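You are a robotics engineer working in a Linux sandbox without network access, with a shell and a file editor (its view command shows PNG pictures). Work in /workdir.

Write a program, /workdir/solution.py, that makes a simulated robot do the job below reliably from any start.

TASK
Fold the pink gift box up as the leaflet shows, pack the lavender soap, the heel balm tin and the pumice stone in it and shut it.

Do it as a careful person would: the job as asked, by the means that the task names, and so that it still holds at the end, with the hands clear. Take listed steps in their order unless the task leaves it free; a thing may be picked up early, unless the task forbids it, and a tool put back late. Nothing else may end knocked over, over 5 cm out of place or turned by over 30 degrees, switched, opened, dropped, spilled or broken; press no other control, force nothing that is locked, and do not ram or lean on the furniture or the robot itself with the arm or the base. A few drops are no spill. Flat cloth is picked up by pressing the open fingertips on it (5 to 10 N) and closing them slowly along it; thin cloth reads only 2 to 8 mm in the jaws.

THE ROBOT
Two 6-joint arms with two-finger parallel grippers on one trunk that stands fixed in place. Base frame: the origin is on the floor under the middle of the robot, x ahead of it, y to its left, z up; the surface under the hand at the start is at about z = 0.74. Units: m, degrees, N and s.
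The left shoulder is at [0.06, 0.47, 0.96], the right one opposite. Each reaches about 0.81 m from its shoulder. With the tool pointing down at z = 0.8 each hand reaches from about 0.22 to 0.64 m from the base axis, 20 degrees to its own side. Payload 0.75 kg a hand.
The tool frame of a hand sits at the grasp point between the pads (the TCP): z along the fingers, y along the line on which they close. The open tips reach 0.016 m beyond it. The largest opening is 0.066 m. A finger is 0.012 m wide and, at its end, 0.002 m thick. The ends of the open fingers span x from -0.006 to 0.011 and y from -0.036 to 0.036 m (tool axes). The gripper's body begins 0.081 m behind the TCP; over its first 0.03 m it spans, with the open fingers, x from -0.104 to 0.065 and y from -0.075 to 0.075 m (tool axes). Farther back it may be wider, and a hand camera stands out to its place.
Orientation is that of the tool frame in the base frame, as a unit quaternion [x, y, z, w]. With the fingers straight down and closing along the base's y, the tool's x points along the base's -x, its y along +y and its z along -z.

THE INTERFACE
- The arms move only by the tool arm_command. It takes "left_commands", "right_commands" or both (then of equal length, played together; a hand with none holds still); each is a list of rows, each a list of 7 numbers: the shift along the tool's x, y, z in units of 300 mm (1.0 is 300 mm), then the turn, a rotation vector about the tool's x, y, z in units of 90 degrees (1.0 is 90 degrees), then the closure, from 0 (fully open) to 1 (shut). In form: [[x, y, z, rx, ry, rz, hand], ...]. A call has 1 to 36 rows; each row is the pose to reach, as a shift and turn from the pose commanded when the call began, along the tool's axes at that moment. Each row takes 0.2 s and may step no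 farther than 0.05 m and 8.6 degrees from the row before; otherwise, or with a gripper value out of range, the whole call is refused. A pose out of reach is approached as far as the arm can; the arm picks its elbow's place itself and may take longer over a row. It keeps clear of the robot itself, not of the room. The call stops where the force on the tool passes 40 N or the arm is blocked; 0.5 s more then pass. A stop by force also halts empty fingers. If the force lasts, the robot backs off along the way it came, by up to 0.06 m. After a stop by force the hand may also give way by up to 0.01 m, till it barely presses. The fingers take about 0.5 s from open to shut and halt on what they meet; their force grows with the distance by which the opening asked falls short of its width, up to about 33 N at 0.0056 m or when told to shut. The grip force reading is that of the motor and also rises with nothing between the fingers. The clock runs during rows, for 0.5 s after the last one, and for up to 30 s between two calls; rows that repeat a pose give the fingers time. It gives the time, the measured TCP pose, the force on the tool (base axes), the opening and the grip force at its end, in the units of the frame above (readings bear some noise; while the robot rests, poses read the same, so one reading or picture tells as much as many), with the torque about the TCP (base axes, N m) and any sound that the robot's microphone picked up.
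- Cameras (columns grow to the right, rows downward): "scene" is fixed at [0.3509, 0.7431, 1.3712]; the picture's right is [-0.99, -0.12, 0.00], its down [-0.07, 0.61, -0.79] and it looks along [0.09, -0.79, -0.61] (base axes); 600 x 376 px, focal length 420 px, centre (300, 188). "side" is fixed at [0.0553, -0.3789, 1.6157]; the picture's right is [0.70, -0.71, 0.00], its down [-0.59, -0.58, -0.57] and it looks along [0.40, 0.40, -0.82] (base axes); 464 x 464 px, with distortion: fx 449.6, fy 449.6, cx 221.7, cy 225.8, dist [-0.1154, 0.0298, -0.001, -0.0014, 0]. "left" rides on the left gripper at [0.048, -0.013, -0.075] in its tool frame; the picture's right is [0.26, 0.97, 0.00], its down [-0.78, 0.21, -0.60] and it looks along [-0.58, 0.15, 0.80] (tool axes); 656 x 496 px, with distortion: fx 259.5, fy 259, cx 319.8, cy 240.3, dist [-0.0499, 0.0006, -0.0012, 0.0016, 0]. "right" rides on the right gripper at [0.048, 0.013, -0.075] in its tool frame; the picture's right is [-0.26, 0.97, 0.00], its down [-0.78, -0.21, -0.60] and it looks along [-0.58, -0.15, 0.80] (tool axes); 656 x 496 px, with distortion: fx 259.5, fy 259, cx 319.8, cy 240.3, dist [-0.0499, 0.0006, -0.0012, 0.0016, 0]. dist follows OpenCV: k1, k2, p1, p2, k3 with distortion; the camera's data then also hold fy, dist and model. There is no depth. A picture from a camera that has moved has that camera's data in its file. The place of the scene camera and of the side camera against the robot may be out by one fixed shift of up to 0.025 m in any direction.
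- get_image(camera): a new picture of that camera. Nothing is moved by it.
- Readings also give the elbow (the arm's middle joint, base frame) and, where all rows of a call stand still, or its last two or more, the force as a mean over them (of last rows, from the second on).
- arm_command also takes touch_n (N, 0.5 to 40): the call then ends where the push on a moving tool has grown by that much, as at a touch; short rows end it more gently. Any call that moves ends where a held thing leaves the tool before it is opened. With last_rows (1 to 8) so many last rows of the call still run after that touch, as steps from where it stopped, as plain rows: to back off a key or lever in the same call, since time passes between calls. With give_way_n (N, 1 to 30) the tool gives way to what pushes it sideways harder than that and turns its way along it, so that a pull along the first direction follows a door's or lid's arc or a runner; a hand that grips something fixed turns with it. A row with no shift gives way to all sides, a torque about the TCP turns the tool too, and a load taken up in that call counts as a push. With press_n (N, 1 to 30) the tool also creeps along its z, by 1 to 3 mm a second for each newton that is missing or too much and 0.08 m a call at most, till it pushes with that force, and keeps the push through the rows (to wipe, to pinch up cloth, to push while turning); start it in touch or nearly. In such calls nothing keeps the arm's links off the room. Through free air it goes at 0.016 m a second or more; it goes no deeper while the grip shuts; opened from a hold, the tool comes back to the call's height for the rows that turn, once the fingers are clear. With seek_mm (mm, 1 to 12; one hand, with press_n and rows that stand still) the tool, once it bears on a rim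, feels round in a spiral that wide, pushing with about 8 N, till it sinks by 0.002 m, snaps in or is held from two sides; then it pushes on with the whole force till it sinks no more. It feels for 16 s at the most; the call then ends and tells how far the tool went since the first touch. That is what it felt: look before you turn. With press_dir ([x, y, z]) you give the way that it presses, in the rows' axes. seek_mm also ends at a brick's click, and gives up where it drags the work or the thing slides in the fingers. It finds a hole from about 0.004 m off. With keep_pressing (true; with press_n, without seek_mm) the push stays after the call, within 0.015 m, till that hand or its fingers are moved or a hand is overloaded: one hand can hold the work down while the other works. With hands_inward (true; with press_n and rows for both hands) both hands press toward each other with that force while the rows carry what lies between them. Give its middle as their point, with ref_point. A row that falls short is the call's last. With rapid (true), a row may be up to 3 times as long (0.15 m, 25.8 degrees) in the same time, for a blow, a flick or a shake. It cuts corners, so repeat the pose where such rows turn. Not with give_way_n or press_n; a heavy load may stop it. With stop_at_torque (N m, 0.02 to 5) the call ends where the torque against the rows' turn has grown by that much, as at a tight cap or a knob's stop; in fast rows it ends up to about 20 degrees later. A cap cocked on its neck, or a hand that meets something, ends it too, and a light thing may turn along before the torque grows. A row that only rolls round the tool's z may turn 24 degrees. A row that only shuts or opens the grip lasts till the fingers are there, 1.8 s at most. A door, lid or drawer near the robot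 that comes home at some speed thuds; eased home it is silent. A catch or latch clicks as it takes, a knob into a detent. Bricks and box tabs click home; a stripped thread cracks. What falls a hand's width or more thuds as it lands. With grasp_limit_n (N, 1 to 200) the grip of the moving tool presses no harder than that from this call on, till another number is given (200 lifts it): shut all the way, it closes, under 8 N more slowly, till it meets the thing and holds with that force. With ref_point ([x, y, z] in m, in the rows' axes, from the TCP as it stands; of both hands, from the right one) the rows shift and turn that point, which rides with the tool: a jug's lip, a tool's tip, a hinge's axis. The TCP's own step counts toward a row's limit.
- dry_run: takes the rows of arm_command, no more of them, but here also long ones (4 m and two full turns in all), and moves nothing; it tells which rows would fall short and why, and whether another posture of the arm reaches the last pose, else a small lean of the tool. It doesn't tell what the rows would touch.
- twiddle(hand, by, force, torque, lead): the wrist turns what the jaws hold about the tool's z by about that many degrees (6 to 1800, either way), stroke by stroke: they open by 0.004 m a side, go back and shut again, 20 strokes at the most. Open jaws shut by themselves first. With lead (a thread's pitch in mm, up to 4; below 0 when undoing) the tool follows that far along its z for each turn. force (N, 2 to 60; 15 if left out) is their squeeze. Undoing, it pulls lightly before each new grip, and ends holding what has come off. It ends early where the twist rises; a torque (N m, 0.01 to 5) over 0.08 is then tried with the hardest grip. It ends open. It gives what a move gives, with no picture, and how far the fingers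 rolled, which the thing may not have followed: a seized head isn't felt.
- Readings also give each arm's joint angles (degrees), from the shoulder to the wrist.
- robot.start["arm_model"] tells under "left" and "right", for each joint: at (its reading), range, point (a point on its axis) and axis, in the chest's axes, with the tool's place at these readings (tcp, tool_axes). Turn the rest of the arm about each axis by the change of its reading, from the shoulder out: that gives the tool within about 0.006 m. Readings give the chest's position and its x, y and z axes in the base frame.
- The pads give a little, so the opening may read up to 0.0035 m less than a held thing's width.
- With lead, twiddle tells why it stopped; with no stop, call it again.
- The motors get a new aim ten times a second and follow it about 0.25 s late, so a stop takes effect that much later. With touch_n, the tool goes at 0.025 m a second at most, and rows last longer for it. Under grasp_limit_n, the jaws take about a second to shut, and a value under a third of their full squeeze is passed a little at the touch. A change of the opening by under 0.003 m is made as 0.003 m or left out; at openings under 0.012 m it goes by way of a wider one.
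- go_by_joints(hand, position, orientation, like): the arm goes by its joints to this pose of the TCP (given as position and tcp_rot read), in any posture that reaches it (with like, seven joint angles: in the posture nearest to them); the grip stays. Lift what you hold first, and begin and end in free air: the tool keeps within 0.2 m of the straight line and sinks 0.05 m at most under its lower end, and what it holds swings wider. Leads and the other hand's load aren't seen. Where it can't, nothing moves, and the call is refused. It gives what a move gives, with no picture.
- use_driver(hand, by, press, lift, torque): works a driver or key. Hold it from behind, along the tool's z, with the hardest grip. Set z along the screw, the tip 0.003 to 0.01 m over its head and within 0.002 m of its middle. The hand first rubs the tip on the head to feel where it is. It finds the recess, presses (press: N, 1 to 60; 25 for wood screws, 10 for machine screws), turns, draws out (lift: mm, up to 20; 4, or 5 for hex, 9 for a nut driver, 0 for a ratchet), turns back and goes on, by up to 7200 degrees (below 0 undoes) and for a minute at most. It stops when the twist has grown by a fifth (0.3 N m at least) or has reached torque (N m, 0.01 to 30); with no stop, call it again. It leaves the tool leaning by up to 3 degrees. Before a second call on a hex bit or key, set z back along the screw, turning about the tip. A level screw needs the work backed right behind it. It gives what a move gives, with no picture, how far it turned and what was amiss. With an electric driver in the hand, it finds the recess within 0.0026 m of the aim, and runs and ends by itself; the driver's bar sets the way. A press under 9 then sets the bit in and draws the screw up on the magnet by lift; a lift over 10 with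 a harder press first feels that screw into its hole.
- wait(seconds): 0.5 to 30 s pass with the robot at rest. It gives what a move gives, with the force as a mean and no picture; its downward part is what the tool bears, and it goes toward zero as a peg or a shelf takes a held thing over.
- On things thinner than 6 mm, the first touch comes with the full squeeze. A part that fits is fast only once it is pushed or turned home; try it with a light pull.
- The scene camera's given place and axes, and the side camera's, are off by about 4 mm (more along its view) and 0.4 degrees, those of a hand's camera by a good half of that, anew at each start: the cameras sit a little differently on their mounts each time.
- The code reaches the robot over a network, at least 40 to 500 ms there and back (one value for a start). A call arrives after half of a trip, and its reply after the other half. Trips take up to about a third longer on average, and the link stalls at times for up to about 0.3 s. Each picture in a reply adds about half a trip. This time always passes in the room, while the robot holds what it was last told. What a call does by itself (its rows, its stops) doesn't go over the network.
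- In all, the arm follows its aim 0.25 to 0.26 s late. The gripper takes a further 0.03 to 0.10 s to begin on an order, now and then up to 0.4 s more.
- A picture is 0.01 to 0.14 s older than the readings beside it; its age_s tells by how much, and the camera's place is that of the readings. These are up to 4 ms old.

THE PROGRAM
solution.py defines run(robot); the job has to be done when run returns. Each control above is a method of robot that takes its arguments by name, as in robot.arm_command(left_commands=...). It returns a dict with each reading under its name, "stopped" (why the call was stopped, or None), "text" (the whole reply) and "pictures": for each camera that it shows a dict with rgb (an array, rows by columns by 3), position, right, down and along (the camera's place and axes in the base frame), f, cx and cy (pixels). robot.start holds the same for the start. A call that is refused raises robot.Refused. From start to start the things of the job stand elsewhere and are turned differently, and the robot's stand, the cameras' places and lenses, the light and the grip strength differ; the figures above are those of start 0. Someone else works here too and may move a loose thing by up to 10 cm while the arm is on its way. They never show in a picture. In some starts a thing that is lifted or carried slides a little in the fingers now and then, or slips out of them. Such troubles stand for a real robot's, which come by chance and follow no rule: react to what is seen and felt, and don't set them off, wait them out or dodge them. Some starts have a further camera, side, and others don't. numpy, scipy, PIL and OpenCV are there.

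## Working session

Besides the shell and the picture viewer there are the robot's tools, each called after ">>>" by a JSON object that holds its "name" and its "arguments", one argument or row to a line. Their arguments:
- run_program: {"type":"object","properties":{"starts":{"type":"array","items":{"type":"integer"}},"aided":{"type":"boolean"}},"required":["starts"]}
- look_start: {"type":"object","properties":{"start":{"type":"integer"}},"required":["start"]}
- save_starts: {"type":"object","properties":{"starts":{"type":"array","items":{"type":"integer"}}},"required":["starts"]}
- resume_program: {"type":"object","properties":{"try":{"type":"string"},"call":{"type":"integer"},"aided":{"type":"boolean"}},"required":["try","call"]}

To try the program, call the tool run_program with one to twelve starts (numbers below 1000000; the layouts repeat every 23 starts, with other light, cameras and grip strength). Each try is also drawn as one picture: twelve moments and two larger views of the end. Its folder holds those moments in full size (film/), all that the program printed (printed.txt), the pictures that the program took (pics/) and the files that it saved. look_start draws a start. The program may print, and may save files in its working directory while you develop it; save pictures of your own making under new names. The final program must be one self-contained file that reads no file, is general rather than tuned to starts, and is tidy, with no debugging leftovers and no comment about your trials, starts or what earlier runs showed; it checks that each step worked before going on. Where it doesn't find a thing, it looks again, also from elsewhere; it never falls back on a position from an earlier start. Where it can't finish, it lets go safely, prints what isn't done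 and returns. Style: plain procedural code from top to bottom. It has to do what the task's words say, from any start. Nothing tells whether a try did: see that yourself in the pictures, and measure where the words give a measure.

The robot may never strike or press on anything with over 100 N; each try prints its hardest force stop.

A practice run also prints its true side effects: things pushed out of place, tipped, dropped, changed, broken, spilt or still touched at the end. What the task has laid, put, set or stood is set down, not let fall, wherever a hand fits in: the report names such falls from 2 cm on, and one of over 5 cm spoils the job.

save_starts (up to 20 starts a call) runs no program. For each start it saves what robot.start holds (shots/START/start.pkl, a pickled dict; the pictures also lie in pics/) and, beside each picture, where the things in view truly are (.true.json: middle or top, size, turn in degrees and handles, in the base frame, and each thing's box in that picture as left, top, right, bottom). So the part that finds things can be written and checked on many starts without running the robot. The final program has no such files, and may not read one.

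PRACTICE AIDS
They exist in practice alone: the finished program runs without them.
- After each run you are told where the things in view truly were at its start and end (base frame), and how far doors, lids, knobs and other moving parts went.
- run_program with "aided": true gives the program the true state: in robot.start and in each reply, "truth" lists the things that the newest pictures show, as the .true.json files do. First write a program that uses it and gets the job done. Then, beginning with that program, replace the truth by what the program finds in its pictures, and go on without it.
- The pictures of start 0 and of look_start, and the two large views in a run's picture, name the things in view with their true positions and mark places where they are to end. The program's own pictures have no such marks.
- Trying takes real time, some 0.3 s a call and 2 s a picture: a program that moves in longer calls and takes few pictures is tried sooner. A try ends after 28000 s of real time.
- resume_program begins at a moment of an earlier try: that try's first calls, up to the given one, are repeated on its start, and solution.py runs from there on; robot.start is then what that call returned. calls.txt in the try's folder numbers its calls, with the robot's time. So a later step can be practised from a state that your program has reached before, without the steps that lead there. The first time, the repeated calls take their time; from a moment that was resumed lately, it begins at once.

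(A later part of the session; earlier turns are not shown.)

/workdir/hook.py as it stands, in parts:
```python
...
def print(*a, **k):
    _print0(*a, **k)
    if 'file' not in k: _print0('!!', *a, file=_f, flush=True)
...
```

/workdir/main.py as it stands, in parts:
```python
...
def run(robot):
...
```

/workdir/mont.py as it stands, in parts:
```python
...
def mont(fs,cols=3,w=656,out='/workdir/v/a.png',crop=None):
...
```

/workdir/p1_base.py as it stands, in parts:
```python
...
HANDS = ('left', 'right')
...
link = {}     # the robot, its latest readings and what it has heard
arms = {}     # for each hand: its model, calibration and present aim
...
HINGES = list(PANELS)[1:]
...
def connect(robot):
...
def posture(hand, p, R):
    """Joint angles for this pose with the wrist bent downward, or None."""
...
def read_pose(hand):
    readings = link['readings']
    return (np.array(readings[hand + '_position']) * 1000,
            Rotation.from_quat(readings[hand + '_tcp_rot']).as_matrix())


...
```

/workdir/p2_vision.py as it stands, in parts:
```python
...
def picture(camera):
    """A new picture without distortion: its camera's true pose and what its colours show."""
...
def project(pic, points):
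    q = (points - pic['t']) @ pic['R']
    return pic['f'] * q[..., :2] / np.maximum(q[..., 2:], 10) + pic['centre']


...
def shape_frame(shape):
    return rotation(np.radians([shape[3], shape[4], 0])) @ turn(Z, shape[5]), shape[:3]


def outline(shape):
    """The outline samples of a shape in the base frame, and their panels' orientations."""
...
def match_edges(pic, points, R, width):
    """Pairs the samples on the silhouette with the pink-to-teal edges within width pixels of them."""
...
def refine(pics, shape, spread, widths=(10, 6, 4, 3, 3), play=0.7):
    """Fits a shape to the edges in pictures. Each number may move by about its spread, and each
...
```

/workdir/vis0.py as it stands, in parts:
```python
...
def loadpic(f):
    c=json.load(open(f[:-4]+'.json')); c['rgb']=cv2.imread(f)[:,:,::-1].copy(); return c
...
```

```bash
cd /workdir; ls runs | tail -8; ls runs/038_start0 runs/038_start0/pics | head -70; cat runs/038_start0/pics/005*json; ./L 038_start0 160 | grep -v '^ \. '; nproc; free -g
```

```text
034_start6
035_start6
036_start6
037_start6
038_start0
038_start11
038_start18
038_start8
runs/038_start0:
calls.txt
film
film.png
log.txt
looks.pkl
pics
printed.txt
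s1.pkl
s2.pkl
s3.pkl
s4.pkl
solution.py

runs/038_start0/pics:
000_left.json
000_left.png
000_right.json
000_right.png
000_scene.json
000_scene.png
000_side.json
000_side.png
004_scene.json
004_scene.png
005_left.json
005_left.png
006_right.json
006_right.png
008_left.json
008_left.png
011_left.json
011_left.png
014_left.json
014_left.png
016_left.json
016_left.png
019_left.json
019_left.png
021_right.json
021_right.png
024_right.json
024_right.png
027_right.json
027_right.png
029_right.json
029_right.png
032_right.json
032_right.png
033_scene.json
033_scene.png
035_scene.json
035_scene.png
036_left.json
036_left.png
037_right.json
037_right.png
043_scene.json
043_scene.png
044_left.json
044_left.png
045_right.json
045_right.png
047_scene.json
047_scene.png
048_left.json
048_left.png
049_right.json
049_right.png
055_scene.json
{"position": [0.3349, 0.2631, 1.0577], "right": [-0.2536, 0.9459, -0.202], "down": [0.7739, 0.3237, 0.5443], "along": [0.5802, -0.0183, -0.8142], "f": 259.5, "cx": 319.8, "cy": 240.3, "fy": 259.0, "dist": [-0.0499, 0.0006, -0.0012, 0.0016, 0], "model": "radial", "age_s": 0.047}=== 038_start0
clock 03:14:16
calib 8 worst 3.2 err [-0.3 -3.7 0.9] [-0.2 -0 -0.1 1.9 -0.1 -0.1][-1.3 -0.1 -1.6] [0.5 -0.9 2.1 -1.1 -3 4][-0.3 0.4 1.5]
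S1 call 27 t=38 real=37 starting the crease of the far side
 0 drag [387.2 51.5 -21.2] err [0.2 -3.5 0.8] 324/0.96 
 1 survey [410 51.8 -8.1] err [-0 -2.2 -0.1] 378/1.00 
 2 drag [410 51 -8.1] err [-0 -3 -0.1] 328/0.96 
 3 survey [409.9 45.3 -5.1] err [0.9 -2.7 0.9] 385/1.00 
 4 pin [408.3 44.3 -5.1] err [-0.7 -3.7 0.9] 263/0.96 
  53 tip_blank/pin l tip [100.4 37.9 7.5] err [-2.2 2.2 -6.8] F [-3.2 3.8 2.4] w=0.0 fs=0 [409 48 -6]
  55 tip_blank/pin l tip [100.9 36.1 2.9] err [-2 0.6 -1.5] F [3.4 -1.5 25.6] w=0.0 fs=-0 [409 48 -6]
 5 tip_blank [408.8 45 -5.2] err [-0.2 -3 0.8] 152/1.00 
  58 tip_blank/swing r tip [-113.5 -25 106.9] err [-2.4 1 -0.6] F [-2.9 -7.7 0.8] w=66.0 fs=-0 [409 48 -6]
  59 fold_sides/tip_blank r tip [-115.3 -27.5 10.6] err [-4.4 -1.3 -2.9] F [0.8 1.1 2.4] w=66.0 fs=-0 [409 48 -6]
  60 tip_blank/settle r tip [-114.3 -28.4 9.9] err [-3.4 -2.2 -3.5] F [-2.2 -5 2] w=66.0 fs=-0 [409 48 -6]
  61 tip_blank/settle r tip [-111.1 -26.1 13.1] err [-0.1 -0.2 -0.3] F [-3.5 -7.6 2.1] w=66.0 fs=-0 [409 48 -6]
  62 fold_sides/tip_blank r tip [-110.6 -25.9 5.3] err [0.5 -0.1 -0.2] F [-4.1 -9.1 7.2] w=66.0 fs=-0 [409 48 -6]
  63 fold_sides/tip_blank r tip [-104.1 -28.2 5.3] err [6.2 -2.8 -0] F [0.2 4 -1.7] w=66.0 fs=-0 [409 48 -6]
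  65 fold_sides/tip_blank r tip [-95.2 -27.9 63.2] err [0.9 -0.2 -0.1] F [2 0.5 1.6] w=66.0 fs=2 [410 47 -5]
  66 tip_blank/lift l tip [101.7 34.4 101.4] err [-0.7 -0.7 -3] F [1.6 -0.7 -3.5] w=0.0 fs=9 [408 47 -5]
  67 fold_sides/tip_blank r tip [-121.1 -24.9 106.3] err [-0 0.8 -1.2] F [0.8 -0.1 -3.5] w=66.0 fs=9 [408 47 -5]
 6 survey [409 44.1 -4.1] err [1 -2.9 0.9] 378/1.00 fs=8(9)
S2 call 71 t=99 real=108 folding the far side
 7 drag [408.7 43.2 -4.1] err [0.7 -3.8 0.9] 299/0.89 ffe=-11(0) fbe=-12(1)
 8 survey [407.7 42.8 -3.3] err [0.7 -2.2 0.7] 352/0.97 ffe=-7(0) fbe=-11(1)
 9 pin [411.8 42.8 -3.2] err [4.8 -2.2 0.8] 157/0.81 ffe=-6(0) fbe=-11(1)
 10 overfold [409 44.8 -3.4] err [0 -3.2 0.6] 286/1.00 fbe=-10(1)
 held fs=144 ffe=-22 fbe=-22
 11 survey [408.3 47 -2.1] err [0.3 -3 0.9] 384/0.99 fs=88(85) ffe=-8(-8) fbe=-9(-8)
S3 call 105 t=148 real=168 starting the crease of the near side
 12 pin [407.1 47.5 -2.1] err [-0.9 -2.5 0.9] 264/0.99 
 13 rock [406.8 46.7 -2.1] err [-1.2 -3.3 0.9] 223/1.00 
 14 survey [402.1 7.8 0.7] err [1.1 -2.2 0.7] 373/0.98 ns=20(19)
S4 call 124 t=183 real=210 folding the near side
 15 pin [399.9 6.2 0.7] err [-1.1 -3.8 0.7] 271/0.90 nfe=-11(0) nbe=-11(1)
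 16 overfold [402.4 6.7 0.5] err [0.4 -2.3 0.5] 167/0.98 nfe=-10(0) nbe=-10(1)
 held ns=147 nfe=-29 nbe=-29
 17 survey [402.5 7 0.4] err [0.5 -2 0.4] 387/0.99 ns=90(86) nfe=5(-13) nbe=-14(-13)
END t=219 real=251 fw=0 wt=0 iw=-0 bw=0 lid=-0 flap=0 ns=86 nfe=-13 nbe=-13 nw=1 fs=85 ffe=-8 fbe=-8 fw=1 heel [134.9 -243.9 12] pumi [-29.4 -278.8 11] lave [23
2
               total        used        free      shared  buff/cache   available
Mem:               3           0           3           0           0           3
Swap:              0           0           0
```

```bash
cd /workdir; cat tv.py; cat off2.py | head -120; cat draw.py; cat mont.py
```

```text
"vision test on the saved starts"
exec(open('p1_base.py').read()); exec(open('p2_vision.py').read())
import pickle,sys,time,vis0
np.set_printoptions(linewidth=200,suppress=True,precision=1)
class F:
    Refused=KeyError
    def __init__(s,i): s.start=pickle.load(open(f'shots/{i}/start.pkl','rb'))
    def get_image(s,camera): return dict(text='',pictures=s.start['pictures'])
for i in range(int(sys.argv[1]),int(sys.argv[2])):
    connect(F(i)); T=vis0.truth(i); Rb,tb=vis0.boxpose(T); tp=np.r_[tb[:2]*1000,np.degrees(np.arctan2(Rb[1,0],Rb[0,0]))]
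    box.update(pose=np.array([400.0,0,0]),angles=dict.fromkeys(HINGES,0.0)); t=time.time()
    pics=[picture(c) for c in ('scene',*HANDS)]; box['pose']=search(pics,present_shape(),400,np.arange(-180,180,5))[[0,1,5]]; m=f'{i} {box["pose"]-tp} {time.time()-t:.1f}s'
    for pic,tilt in zip(pics,(0.5,4)):
        shape=search([pic],present_shape(),130,np.arange(-12,13,3)); shape,count,share=refine([pic],shape,np.r_[30,30,25,tilt,tilt,5,np.zeros(14)],(20,14,8,5,3,3,3),play=0.01)
        m+=f' | {shape[:6]-[tp[0],tp[1],740,0,0,tp[2]]} {count} {share:.2f}'
    for pic in (pics[0],pics[2]):
        g=find_gifts(pic); m+=' |'+' '.join(f"{n[0]}{np.linalg.norm(g[n][:2]-np.array(T[n]['centre'][:2])*1000):.0f}" for n in sorted(g) if n in T)
    print(m)
"offline stand-in for the robot, with clearance checks: python3 off2.py START [steps]"
import sys,pickle,traceback
import main as M
from main import *
import vis0
from scipy.spatial import cKDTree
np.set_printoptions(linewidth=200,suppress=True,precision=1)
def boxpts(x0,x1,y0,y1,z0,z1,s=9):
    g=np.meshgrid(*[np.linspace(a,b,int(np.ceil((b-a)/s))+1) for a,b in ((x0,x1),(y0,y1),(z0,z1))]); P=np.stack([a.ravel() for a in g],1)
    return P[(np.isclose(P,[x0,y0,z0])|np.isclose(P,[x1,y1,z1])).any(1)]
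BODY=np.vstack([boxpts(-25,25,-78,78,-97,-73),boxpts(-40,20,-28,28,-215,-97),boxpts(-118,-40,-25,25,-137,-95)])
def handpts(h,g):
    s=-1 if h=='left' else 1; F=[]
    for z in np.arange(16,-73,-6.):
        t=min(1,(16-z)/61); a=boxpts(1-29*t,10+18*t,g/2+5*t,g/2+2+27*t,z,z); F+=[a,a*[1,-1,1]]
    return np.vstack([BODY,boxpts(20,65,s*13-13,s*13+13,-92,-72)]),np.vstack(F)
def jointpts(h,q):
    arm,R,t,P=arms[h],np.eye(3),ZERO,[]
    for p,a,c in zip(arm['point'],arm['axis'],q-arm['at']):
        P.append(R@p+t); s=rotation(a*c); R,t=R@s,t+R@(p-s@p)
    return P
def cardpts(shape=None):
    P=outline(present_shape() if shape is None else shape)[0]; out=[]
    for k in range(15):
        e=P[SAMPLE_PANEL==k]; c=e.mean(0); out+=[c+(e-c)*s for s in (1,.75,.5,.25)]
    return np.vstack(out)
def metrics(Q,card=None):
    m={}; W={}
    for h,(q,g) in Q.items():
        p,R,_=forward(h,q); b,f=[a@R.T+p for a in handpts(h,g)]; P=jointpts(h,q); k=h[0]; W[h]=A=np.vstack([b,f])
        m[k+'.reach']=606-np.linalg.norm(P[4]-P[1]); m[k+'.j5']=abs(np.degrees(q[4])); m[k+'.j46']=175-np.degrees(np.abs(q[[3,5]]).max()); m[k+'.j2']=70-np.degrees(q[1])
        m[k+'.table']=b[:,2].min()-740; m[k+'.platf']=np.linalg.norm(np.maximum(A[:,[0,2]]-[180,833],0),axis=1).min(); m[k+'.leaflet']=630-(A[A[:,1]>-40]@[1,0,-0.25]+185).max(initial=0)
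        m[k+'.items']=np.linalg.norm(np.maximum(A[:,1:]-[-185,765],0),axis=1).min()
        if card is not None:
            T=cKDTree(card); m[k+'.card']=T.query(b)[0].min(); m[k+'.arm']=T.query(np.linspace(P[2],P[4],20))[0].min()-35
    if len(W)==2: m['hands']=cKDTree(W['left']).query(W['right'])[0].min()
    return m
LIM={'reach':12,'j5':17,'j46':8,'j2':3,'table':20,'platf':20,'leaflet':20,'card':10,'hands':20,'items':8,'arm':20}
def where(): return [f'{f.name}:{f.lineno}' for f in traceback.extract_stack() if 'main.py' in f.filename and f.name not in('go','move','call','achieve','start_crease','stand_up')][-3:]
class Fake:
    Refused=KeyError
    def __init__(s,i):
        s.start=pickle.load(open(f'/workdir/shots/{i}/start.pkl','rb')); s.rep=dict(s.start,stopped=None,text=''); s.time=0; s.calls=0; s.pics=0; s.plans={}
    def put(s,h,q,g):
        p,R=forward(h,q)[:2]; s.rep.update({h+'_position':p/1000,h+'_tcp_rot':Rotation.from_matrix(R).as_quat(),h+'_joint angles':np.insert(np.degrees(q),2,0),h+'_gripper_width':max(g,s.thing())/1000})
    def thing(s):
        for f in traceback.extract_stack():
            if f.name=='pack': return s.width
        return 2
    def go_by_joints(s,hand,position,orientation,like): s.put(hand,np.radians(like)[JOINTS]-SAG,66); return dict(s.rep)
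    def arm_command(s,**k):
        plans={}
        for h in HANDS:
            if h+'_commands' in k:
                r=np.vstack([np.zeros(7),k[h+'_commands']]); n=len(r)-1; plans[h],s.plans[h]=s.plans[h][:n],s.plans[h][n:]; s.put(h,plans[h][-1]['aim'],plans[h][-1]['grip'])
                if np.linalg.norm(np.diff(r[:,:3],axis=0),axis=1).max()>0.048/0.3: print('step too long',where(),h,np.linalg.norm(np.diff(r[:,:3],axis=0),axis=1)*300)
                rr=Rotation.from_rotvec(r[:,3:6]*np.pi/2); t=np.degrees((rr[:-1].inv()*rr[1:]).magnitude().max())
                if t>8.3: print('turn too long',t,where())
        worst={}; names=[f.name for f in traceback.extract_stack()]; card=cardpts() if box and 'shut' not in names and 'drag' not in names and 'slide' not in names else None
        for i in sorted(set(list(range(0,n,2))+[n-1])):
            for key,v in metrics({h:(plans[h][i]['aim'],plans[h][i]['grip']) if h in plans else (arms[h]['aim'],arms[h]['grip']) for h in HANDS},card).items():
                if key=='hands' or key[0] in [h[0] for h in plans]: worst[key]=min(worst.get(key,1e9),v)
        bad={k:round(v) for k,v in worst.items() if v<LIM[k.split('.')[-1]] and not ('pack' in names and 'items' in k)}
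        if bad: print('  tight',where(),bad)
        s.time+=n*.2+.8; s.calls+=1; return dict(s.rep)
    def wait(s,seconds): s.time+=seconds; return dict(s.rep)
def offline(i,steps=None):
    f=Fake(i); T=vis0.truth(i); Rb,tb=vis0.boxpose(T); comp=M.compensate
    def compensate(h,path): f.plans[h]=comp(h,path); return f.plans[h]
    def look(*hands,bent=()): f.pics+=1+len(hands); f.time+=1
    def cal(): box.update(pose=np.r_[tb[:2]*1000,np.degrees(np.arctan2(Rb[1,0],Rb[0,0]))],angles=dict.fromkeys(HINGES,0.0)); print('box',box['pose'])
    pk=M.pack
    def pack(name):
        f.width=GIFTS[name][2]; it=T.get(name,dict(centre=[0.5,-0.25],yaw=90)); M.find_gifts=lambda pic:{name:np.r_[np.array(it['centre'][:2])*1000,it['yaw']]}; pk(name); link['packed'].add(name)
    ach=M.achieve
    def achieve(what,*a):
        t=f.time; print(what); ach(what,*a); print(f'    {f.time-t:.0f} s')
    M.compensate,M.look,M.calibrate,M.picture,M.pack,M.achieve=compensate,look,cal,lambda c:None,pack,achieve
    for n in ('get_ready','fold_sides','fold_all_ears','fold_front','fold_lid','pack_gifts','shut_lid'):
        if steps and n not in steps and n!='get_ready': setattr(M,n,lambda:None)
    M.run(f); print('calls',f.calls,'time',round(f.time),'pics',f.pics)
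if __name__=='__main__': offline(int(sys.argv[1]),sys.argv[2:])
import cv2,numpy as np
def draw(g,pic,shape,scale=1):
    im=np.zeros(pic['pink'].shape+(3,),np.uint8)+110
    im[pic['dark']]=(30,30,30); im[pic['teal']]=(120,120,40); im[pic['pink']]=(180,160,240); im[pic['green']]=(0,200,0); im[pic['purple']]=(200,60,140); im[pic['glare']&~pic['pink']]=(255,255,255)
    pts,R=g['outline'](shape); uv=g['project'](pic,pts); idx,tg,n,f,c=g['match_edges'](pic,pts,R,3)
    im=cv2.resize(im,None,fx=scale,fy=scale,interpolation=cv2.INTER_NEAREST)
    for k in range(15): cv2.polylines(im,[np.int32((uv[g['SAMPLE_PANEL']==k]+0.5)*scale*8)],True,(0,0,200),1,cv2.LINE_AA,3)
    for p,q in zip(uv[idx],tg): cv2.circle(im,tuple(np.int32((q+0.5)*scale)),2,(0,255,255) if np.linalg.norm(p-q)<2 else (255,0,0),-1)
    cv2.putText(im,f"{pic['camera']} {f}/{c}",(5,20),0,0.6,(255,255,255),2)
    return im
import cv2,glob,numpy as np,sys
def mont(fs,cols=3,w=656,out='/workdir/v/a.png',crop=None):
    ims=[]
    for f in fs:
        im=cv2.imread(f) if isinstance(f,str) else f
        if crop: im=im[crop[1]:crop[3],crop[0]:crop[2]]
        h=int(w*0.756) if crop is None else int(w*im.shape[0]/im.shape[1])
        s=min(w/im.shape[1],h/im.shape[0]); r=cv2.resize(im,None,fx=s,fy=s,interpolation=cv2.INTER_AREA if s<1 else cv2.INTER_CUBIC)
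        c=np.zeros((h,w,3),np.uint8); c[:r.shape[0],:r.shape[1]]=r[:h,:w]
        if isinstance(f,str): cv2.putText(c,f.split('/')[-1][:-4],(4,14),0,0.5,(0,255,255),1)
        ims.append(c)
    while len(ims)%cols: ims.append(ims[0]*0)
    cv2.imwrite(out,np.vstack([np.hstack(ims[i:i+cols]) for i in range(0,len(ims),cols)]))
if __name__=='__main__':
    mont(sys.argv[3:],int(sys.argv[1]),int(sys.argv[2]))
```

```bash
cd /workdir; cat vis0.py | head -40; python3 - <<'E'
import json
T=json.load(open('/workdir/shots/0/pics/000_scene.true.json')) if __import__('os').path.exists('/workdir/shots/0/pics/000_scene.true.json') else None
import glob
print(glob.glob('/workdir/shots/0/*'),glob.glob('/workdir/shots/0/pics/*'))
T=json.load(open(glob.glob('/workdir/shots/0/**/*scene.true.json',recursive=True)[0]))
for t in (T if isinstance(T,list) else T.get('things',T)): print(str(t)[:330])
E
head -c 1500 runs/038_start0/calls.txt
```

```text
import numpy as np, cv2, json, glob, pickle
def Kd(c):
    K=np.array([[c['f'],0,c['cx']],[0,c.get('fy',c['f']),c['cy']],[0,0,1.]])
    return K,np.array(c.get('dist',np.zeros(5)),float)
def camR(c):
    R=np.column_stack([c['right'],c['down'],c['along']]); u,_,v=np.linalg.svd(R); return u@v
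def project(c,P,R=None,t=None):
    R=camR(c) if R is None else R; t=np.array(c['position']) if t is None else t
    q=(np.asarray(P)-t)@R
    x,y=q[...,0]/q[...,2],q[...,1]/q[...,2]
    K,(k1,k2,p1,p2,k3)=Kd(c); r2=np.minimum(x*x+y*y,4)
    g=1+k1*r2+k2*r2**2+k3*r2**3
    return np.stack([K[0,0]*(x*g+2*p1*x*y+p2*(r2+2*x*x))+K[0,2],K[1,1]*(y*g+p1*(r2+2*y*y)+2*p2*x*y)+K[1,2]],-1)
def truth(i):
    T={}
    for f in glob.glob(f'/workdir/shots/{i}/pics/*.true.json'):
        for t in json.load(open(f))['things']: T[t['name']]=t
    return T
def boxpose(T):
    b=T['pink gift box']; a=np.radians(b['yaw'])
    if 'pink gift box lid' in T and 'pink gift box inner wall' in T:
        d=np.array(T['pink gift box lid']['pivot'][:2])-np.array(T['pink gift box inner wall']['pivot'][:2]); a=np.arctan2(d[1],d[0])-np.pi/2
    return np.array([[np.cos(a),-np.sin(a),0],[np.sin(a),np.cos(a),0],[0,0,1]]),np.array([*b['centre'][:2],0.74])
def loadpic(f):
    c=json.load(open(f[:-4]+'.json')); c['rgb']=cv2.imread(f)[:,:,::-1].copy(); return c
def rect(c,R,t,s=2,z=0.003):
    xs=np.arange(-170*s,170*s)/s/1000; ys=np.arange(340*s,-210*s,-1)/s/1000
    X,Y=np.meshgrid(xs,ys); P=np.stack([X,Y,X*0+z],-1)@R.T+t
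    uv=project(c,P).astype(np.float32)
    return cv2.remap(c['rgb'],uv[...,0],uv[...,1],cv2.INTER_CUBIC)
['/workdir/shots/0/start.pkl', '/workdir/shots/0/pics'] ['/workdir/shots/0/pics/000_scene.png', '/workdir/shots/0/pics/000_left.json', '/workdir/shots/0/pics/000_left.png', '/workdir/shots/0/pics/000_side.true.json', '/workdir/shots/0/pics/000_scene.json', '/workdir/shots/0/pics/000_scene.true.json', '/workdir/shots/0/pics/000_right.true.json', '/workdir/shots/0/pics/000_right.png', '/workdir/shots/0/pics/000_left.true.json', '/workdir/shots/0/pics/000_side.json', '/workdir/shots/0/pics/000_right.json', '/workdir/shots/0/pics/000_side.png']
{'name': 'pink gift box', 'centre': [0.387, 0.055, 0.741], 'size': [0.183, 0.153, 0.003], 'yaw': -22.0, 'tilt': 0, 'foot_top_z': [0.74, 0.743], 'box': [271, 201, 377, 272]}
{'name': 'lavender soap', 'centre': [0.637, -0.223, 0.752], 'size': [0.072, 0.046, 0.025], 'yaw': -93.0, 'tilt': 0, 'foot_top_z': [0.74, 0.765], 'box': [230, 142, 253, 164]}
{'name': 'pink gift box inside', 'top': [0.388, 0.056, 0.743], 'size': [0.156, 0.116], 'yaw': -22.0}
{'name': 'heel balm tin', 'centre': [0.539, -0.236, 0.752], 'size': [0.052, 0.049, 0.024], 'yaw': -118.0, 'tilt': 0, 'foot_top_z': [0.74, 0.764], 'box': [268, 144, 287, 161]}
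{'name': 'pumice stone', 'centre': [0.375, -0.272, 0.751], 'size': [0.062, 0.041, 0.022], 'yaw': -98.0, 'tilt': 0, 'foot_top_z': [0.74, 0.762], 'box': [330, 142, 346, 158]}
{'name': 'pink gift box left side', 'centre': [0.279, 0.097, 0.741], 'moves': 'turns', 'axis': [0.37, 0.93, 0.0], 'pivot': [0.302, 0.088, 0.741], 'now': 0.0, 'shut_open': [90.0, 0.0], 'box': [351, 226, 397, 280]}
{'name': 'pink gift box back wall', 'centre': [0.424, 0.149, 0.741], 'moves': 'turns', 'axis': [0.93, -0.37, 0.0], 'pivot': [0.415, 0.126, 0.741], 'now': -0.0, 'shut_open': [90.0, 0.0], 'box': [258, 240, 350, 290]}
{'name': 'pink gift box left back ear', 'centre': [0.316, 0.19, 0.741], 'handles': [[0.333, 0.206, 0.741]], 'moves': 'turns', 'axis': [0.93, -0.37, 0.0], 'pivot': [0.306, 0.166, 0.741], 'now': 0.0, 'shut_open': [90.0, 0.0], 'box': [341, 271, 372, 298]}
{'name': 'pink gift box front wall', 'centre': [0.35, -0.039, 0.741], 'moves': 'turns', 'axis': [-0.93, 0.37, 0.0], 'pivot': [0.359, -0.016, 0.741], 'now': -0.0, 'shut_open': [90.0, 0.0], 'box': [304, 190, 385, 225]}
{'name': 'pink gift box left front ear', 'centre': [0.242, 0.002, 0.741], 'handles': [[0.243, -0.023, 0.741]], 'moves': 'turns', 'axis': [-0.93, 0.37, 0.0], 'pivot': [0.252, 0.029, 0.741], 'now': -0.0, 'shut_open': [90.0, 0.0], 'box': [378, 211, 402, 233]}
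{'name': 'pink gift box wall top', 'centre': [0.34, -0.064, 0.741], 'moves': 'turns', 'axis': [-0.93, 0.37, 0.0], 'pivot': [0.341, -0.061, 0.741], 'now': -0.0, 'shut_open': [90.0, 0.0], 'box': [315, 189, 384, 212]}
{'name': 'pink gift box right side', 'centre': [0.495, 0.012, 0.741], 'moves': 'turns', 'axis': [-0.37, -0.93, 0.0], 'pivot': [0.472, 0.021, 0.741], 'now': 0.0, 'shut_open': [90.0, 0.0], 'box': [252, 195, 303, 240]}
{'name': 'pink gift box inner wall', 'centre': [0.33, -0.089, 0.741], 'handles': [[0.324, -0.104, 0.741]], 'moves': 'turns', 'axis': [-0.93, 0.37, 0.0], 'pivot': [0.339, -0.067, 0.741], 'now': 0.0, 'shut_open': [90.0, 0.0], 'box': [316, 179, 389, 211]}
{'name': 'pink gift box right back ear', 'centre': [0.531, 0.106, 0.741], 'handles': [[0.535, 0.126, 0.741]], 'moves': 'turns', 'axis': [0.93, -0.37, 0.0], 'pivot': [0.522, 0.08, 0.741], 'now': 0.0, 'shut_open': [90.0, 0.0], 'box': [243, 232, 270, 256]}
{'name': 'pink gift box lid', 'centre': [0.459, 0.237, 0.741], 'moves': 'turns', 'axis': [0.93, -0.37, 0.0], 'pivot': [0.433, 0.171, 0.741], 'now': 0.0, 'shut_open': [90.0, 0.0], 'box': [217, 256, 338, 349]}
{'name': 'pink gift box right front ear', 'centre': [0.457, -0.083, 0.741], 'handles': [[0.445, -0.102, 0.741]], 'moves': 'turns', 'axis': [-0.93, 0.37, 0.0], 'pivot': [0.468, -0.056, 0.741], 'now': -0.0, 'shut_open': [90.0, 0.0], 'box': [287, 184, 314, 201]}
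1 1.7 s go_by_joints
2 2.9 s go_by_joints
3 3.6 s arm_command
4 3.7 s get_image
5 3.7 s get_image
6 3.8 s get_image
7 6.6 s arm_command
8 6.7 s get_image
9 9.4 s arm_command
10 9.4 s get_image
11 15.3 s arm_command
12 15.4 s get_image
13 18.5 s arm_command
14 18.6 s get_image
15 20.7 s arm_command
16 20.8 s get_image
17 23.1 s arm_command
18 23.2 s get_image
19 26.0 s arm_command
20 26.0 s get_image
21 32.0 s arm_command
22 32.1 s get_image
23 35.4 s arm_command
24 35.4 s get_image
25 37.7 s arm_command
26 37.7 s get_image
27 38.1 s get_image
28 40.2 s arm_command
29 40.3 s get_image
30 40.4 s get_image
31 40.5 s get_image
32 44.0 s arm_command
33 46.6 s arm_command
34 48.4 s arm_command
35 50.4 s arm_command
36 50.4 s get_image
37 50.5 s get_image
38 50.6 s get_image
39 52.7 s arm_command
40 52.7 s get_image
41 52.8 s get_image
42 52.9 s get_image
43 56.4 s arm_command
44 57.9 s arm_command
45 59.9 s arm_command
46 61.9 s arm_command
47 61.9 s get_image
48 62.0 s get_image
49 62.1 s get_image
50 66.0 s arm_command
51 66.1 s get_image
52 66.1 s get_image
53 68.4 s arm_command
54 69.2 s arm_command
55 70.7 s arm_command
56 70.8 s get_image
57 70.9 s get_image
58 74.5 s arm_command
59 76.5 s arm_command
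60 77.3 s arm_command
61 78.0 s arm_command
62 79.2 s arm_command
63 80.5 s arm_command
64 88.3 s arm_command
65 90.3 s arm_command
66 92.3 s arm_command
67 94.8 s arm_command
68 98.6 s arm_command
69 98.7 s get_image
70 98.8 s get_image
71 98.9 s get_image
72 101.0 s arm_comman
```

```bash
cd /workdir; cat > ca.py <<'E'
"per-picture camera-in-box poses of a run -> ca_RUN.pkl"
exec(open('p1_base.py').read()); exec(open('p2_vision.py').read())
import pickle,sys,glob,json,vis0
np.set_printoptions(linewidth=200,suppress=True,precision=1)
class F:
    Refused=KeyError
    def __init__(s,i): s.start=pickle.load(open(f'shots/{i}/start.pkl','rb'))
    def get_image(s,camera): return dict(text='',pictures={camera:s.shot})
def campose(c): return Rotation.from_matrix(np.column_stack([c['right'],c['down'],c['along']])).as_matrix(),np.array(c['position'])*1000
def do(run):
    i=int(run.split('start')[1]); f=F(i); connect(f); D=pickle.load(open(f'runs/{run}/looks.pkl','rb'))
    files=[x for x in sorted(glob.glob(f'runs/{run}/pics/*.png')) if not x.split('/')[-1].startswith('000')]
    mnt={}
    for h in HANDS:
        p,R=read_pose(h); Rc,tc=campose(f.start['pictures'][h]); mnt[h]=(R.T@Rc,R.T@(tc-p)); arms[h].update(offset=D['arms'][h]['offset'],mount=D['arms'][h]['mount'])
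    first=D['looks'][0]; jobs=[(n,-1,first) for n in range(1,first['pics'][0][0])]+[(p[0],k,L) for k,L in enumerate(D['looks']) for p in L['pics']]
    out=[]; link['readings']=dict(f.start)
    for n,k,L in jobs:
        fn=files[n-1]; h=fn.split('_')[-1][:-4]
        if h not in HANDS: continue
        f.shot=vis0.loadpic(fn); Rc,tc=campose(f.shot); R=Rc@mnt[h][0].T; p=tc-R@mnt[h][1]; q=posture(h,p,R)
        link['readings'].update({h+'_position':p/1000,h+'_tcp_rot':Rotation.from_matrix(R).as_quat(),h+'_joint angles':np.insert(np.degrees(q),2,0)})
        pic=picture(h); shape=L['after'].copy(); shape[6:]=[L['angles'].get(x,a) for x,a in zip(HINGES,shape[6:])]
        shape[[0,1,5]]=L['pose']
        spread=np.r_[30,30,25,4,4,5,np.zeros(14)]
        shape,count,share=refine([pic],shape,spread,(20,14,8,5,3,3,3),play=0.01)
        pts,Rp=outline(shape); idx,tg,nr,_,_=match_edges(pic,pts,Rp,3); Rb,tb=shape_frame(shape)
        res=((tg-project(pic,pts[idx]))*nr).sum(1); ok=np.abs(res)<2
        out.append(dict(n=n,look=k,hand=h,q=q,mnt=mnt[h],P=((pts[idx]-tb)@Rb)[ok],uv=((tg-pic['centre'])/pic['f'])[ok],nr=nr[ok],idx=idx[ok],f=pic['f'],pose=L['pose'],where=L['where'] if k>=0 else 'cal',count=count,share=share,cam=(Rb.T@pic['R'],Rb.T@(pic['t']-tb)),file=fn))
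        if len(sys.argv)==2: print(n,k,h[0],out[-1]['where'][-9:],count,f'{share:.2f} rms {res[ok].std():.2f}',shape[:6]-[*L['pose'][:2],740,0,0,L['pose'][2]])
    pickle.dump(dict(pics=out,arms=arms),open(f'v/ca_{run}.pkl','wb'))
for r in sys.argv[1:]: do(r)
E
python3 ca.py 038_start0; python3 ca.py 038_start8 038_start11 038_start18
```

```text
2 -1 l cal 133 0.99 rms 0.43 [ 0.6 -2.9 -0.3  0.  -0.4  0.9]
3 -1 r cal 76 1.00 rms 0.39 [-2.6 -4.   4.8  0.2  1.2  0.7]
4 -1 l cal 96 0.93 rms 0.38 [-1.  -4.3  0.1  0.1  0.2  0.7]
5 -1 l cal 80 0.98 rms 0.47 [-0.2 -2.7 -0.2  0.2  0.3  0.8]
6 -1 l cal 91 1.00 rms 0.62 [ 0.5 -3.6 -0.6 -0.1 -0.1  1. ]
7 -1 l cal 121 0.95 rms 0.48 [-0.6 -4.   0.1 -0.1 -0.   0.8]
8 -1 l cal 133 1.00 rms 0.42 [ 0.3 -3.4 -0.3 -0.  -0.4  0.9]
9 -1 r cal 108 0.99 rms 0.57 [ 0.2 -2.6 -0.4  0.1 -0.3  1.1]
10 -1 r cal 109 0.98 rms 0.37 [ 1.  -3.3 -1.  -0.1 -0.6  0.8]
11 -1 r cal 34 1.00 rms 0.35 [ 0.3 -2.8  0.1 -0.  -1.9  1.2]
12 -1 r cal 57 0.73 rms 0.27 [-4.9 -1.5  2.2 -0.2 -0.2  0.9]
13 -1 r cal 51 1.00 rms 0.38 [-3.6 -3.9  5.   0.3  1.3  0.6]
16 0 l ring/drag 96 0.94 rms 0.45 [ 0.8 -4.  -0.6  0.1 -0.3  0.9]
17 0 r ring/drag 62 1.00 rms 0.39 [ 2.6 -5.4 -5.   1.1 -0.5  1.6]
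19 1 l ng/survey 132 1.00 rms 0.39 [ 0.4 -2.3 -0.6  0.1 -0.4 -0. ]
20 1 r ng/survey 52 1.00 rms 0.34 [-1.6 -2.2  3.  -0.   0.9 -0.2]
22 2 l ring/drag 85 0.89 rms 0.51 [-0.3 -3.2 -0.4  0.  -0.4 -0.2]
23 2 r ring/drag 68 1.00 rms 0.33 [ 0.8 -3.1 -1.6  0.5 -0.6  0.3]
25 3 l ng/survey 127 1.00 rms 0.41 [ 1.2 -2.9 -1.3  0.2 -0.6  0.9]
26 3 r ng/survey 60 1.00 rms 0.37 [-0.9 -2.4  3.6  0.   1.6  0.7]
28 4 l blank/pin 70 0.86 rms 0.45 [ -1.  -10.5  -1.8   1.1   0.4   1. ]
30 5 r tip_blank 20 1.00 rms 0.30 [ 2.4 -0.8 -2.7  0.3  0.7  0.6]
32 6 l es/survey 122 1.00 rms 0.44 [ 1.5 -3.4 -0.7  0.2 -0.6  0.9]
33 6 r es/survey 57 1.00 rms 0.41 [-1.  -2.5  2.7 -0.   1.1  0.8]
35 7 l ring/drag 82 0.86 rms 0.48 [ 1.  -3.9  0.3 -0.1 -0.2  0.9]
36 7 r ring/drag 76 1.00 rms 0.43 [-1.1 -2.2  1.6 -0.2 -0.3  0.6]
38 8 l ng/survey 125 1.00 rms 0.42 [ 1.4 -2.7 -0.4  0.2 -0.3  0.8]
39 8 r ng/survey 58 1.00 rms 0.35 [-1.5 -2.5  4.5 -0.1  1.7  0.5]
41 9 r rfold/pin 41 0.95 rms 0.53 [ 5.3 -3.8 -1.9  0.5 -1.4  1.3]
43 10 l /overfold 109 1.00 rms 0.47 [ 1.  -3.1 -0.4  0.1 -0.4  0.7]
45 11 l es/survey 129 1.00 rms 0.51 [ 0.2 -3.3 -0.8  0.2 -0.8  0.8]
46 11 r es/survey 57 0.98 rms 0.38 [  3.1   1.  -12.6   1.   -2.5   1.3]
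48 12 l rock/pin 79 0.95 rms 0.57 [ 0.6 -2.8  2.6  1.6 -0.1  0.4]
50 13 r ides/rock 57 1.00 rms 0.39 [  1.9  -0.1 -10.8   0.6  -2.7   1.2]
52 14 l es/survey 124 0.99 rms 0.52 [ 0.8 -2.4 -1.7  0.1 -1.3  0.6]
53 14 r es/survey 63 1.00 rms 0.45 [ 1.6 -0.3 -9.1  0.6 -2.6  0.9]
55 15 l rfold/pin 105 0.96 rms 0.68 [-3.1 -3.9 -1.5  0.3 -0.1  0.4]
57 16 r /overfold 35 0.92 rms 0.36 [  5.7   0.9 -14.8  -0.   -1.7   0.6]
59 17 l es/survey 123 1.00 rms 0.53 [ 1.  -2.5 -2.2  0.2 -1.4  0.5]
60 17 r es/survey 69 1.00 rms 0.57 [-0.8 -1.2 -4.3 -0.2 -2.3  0.4]
```

```bash
cd /workdir; python3 - <<'E'
import pickle,mont
D=pickle.load(open('v/ca_038_start0.pkl','rb'))['pics']
mont.mont([p['file'] for p in D[:12]],4,400)
E
```

```text
(no output)
```

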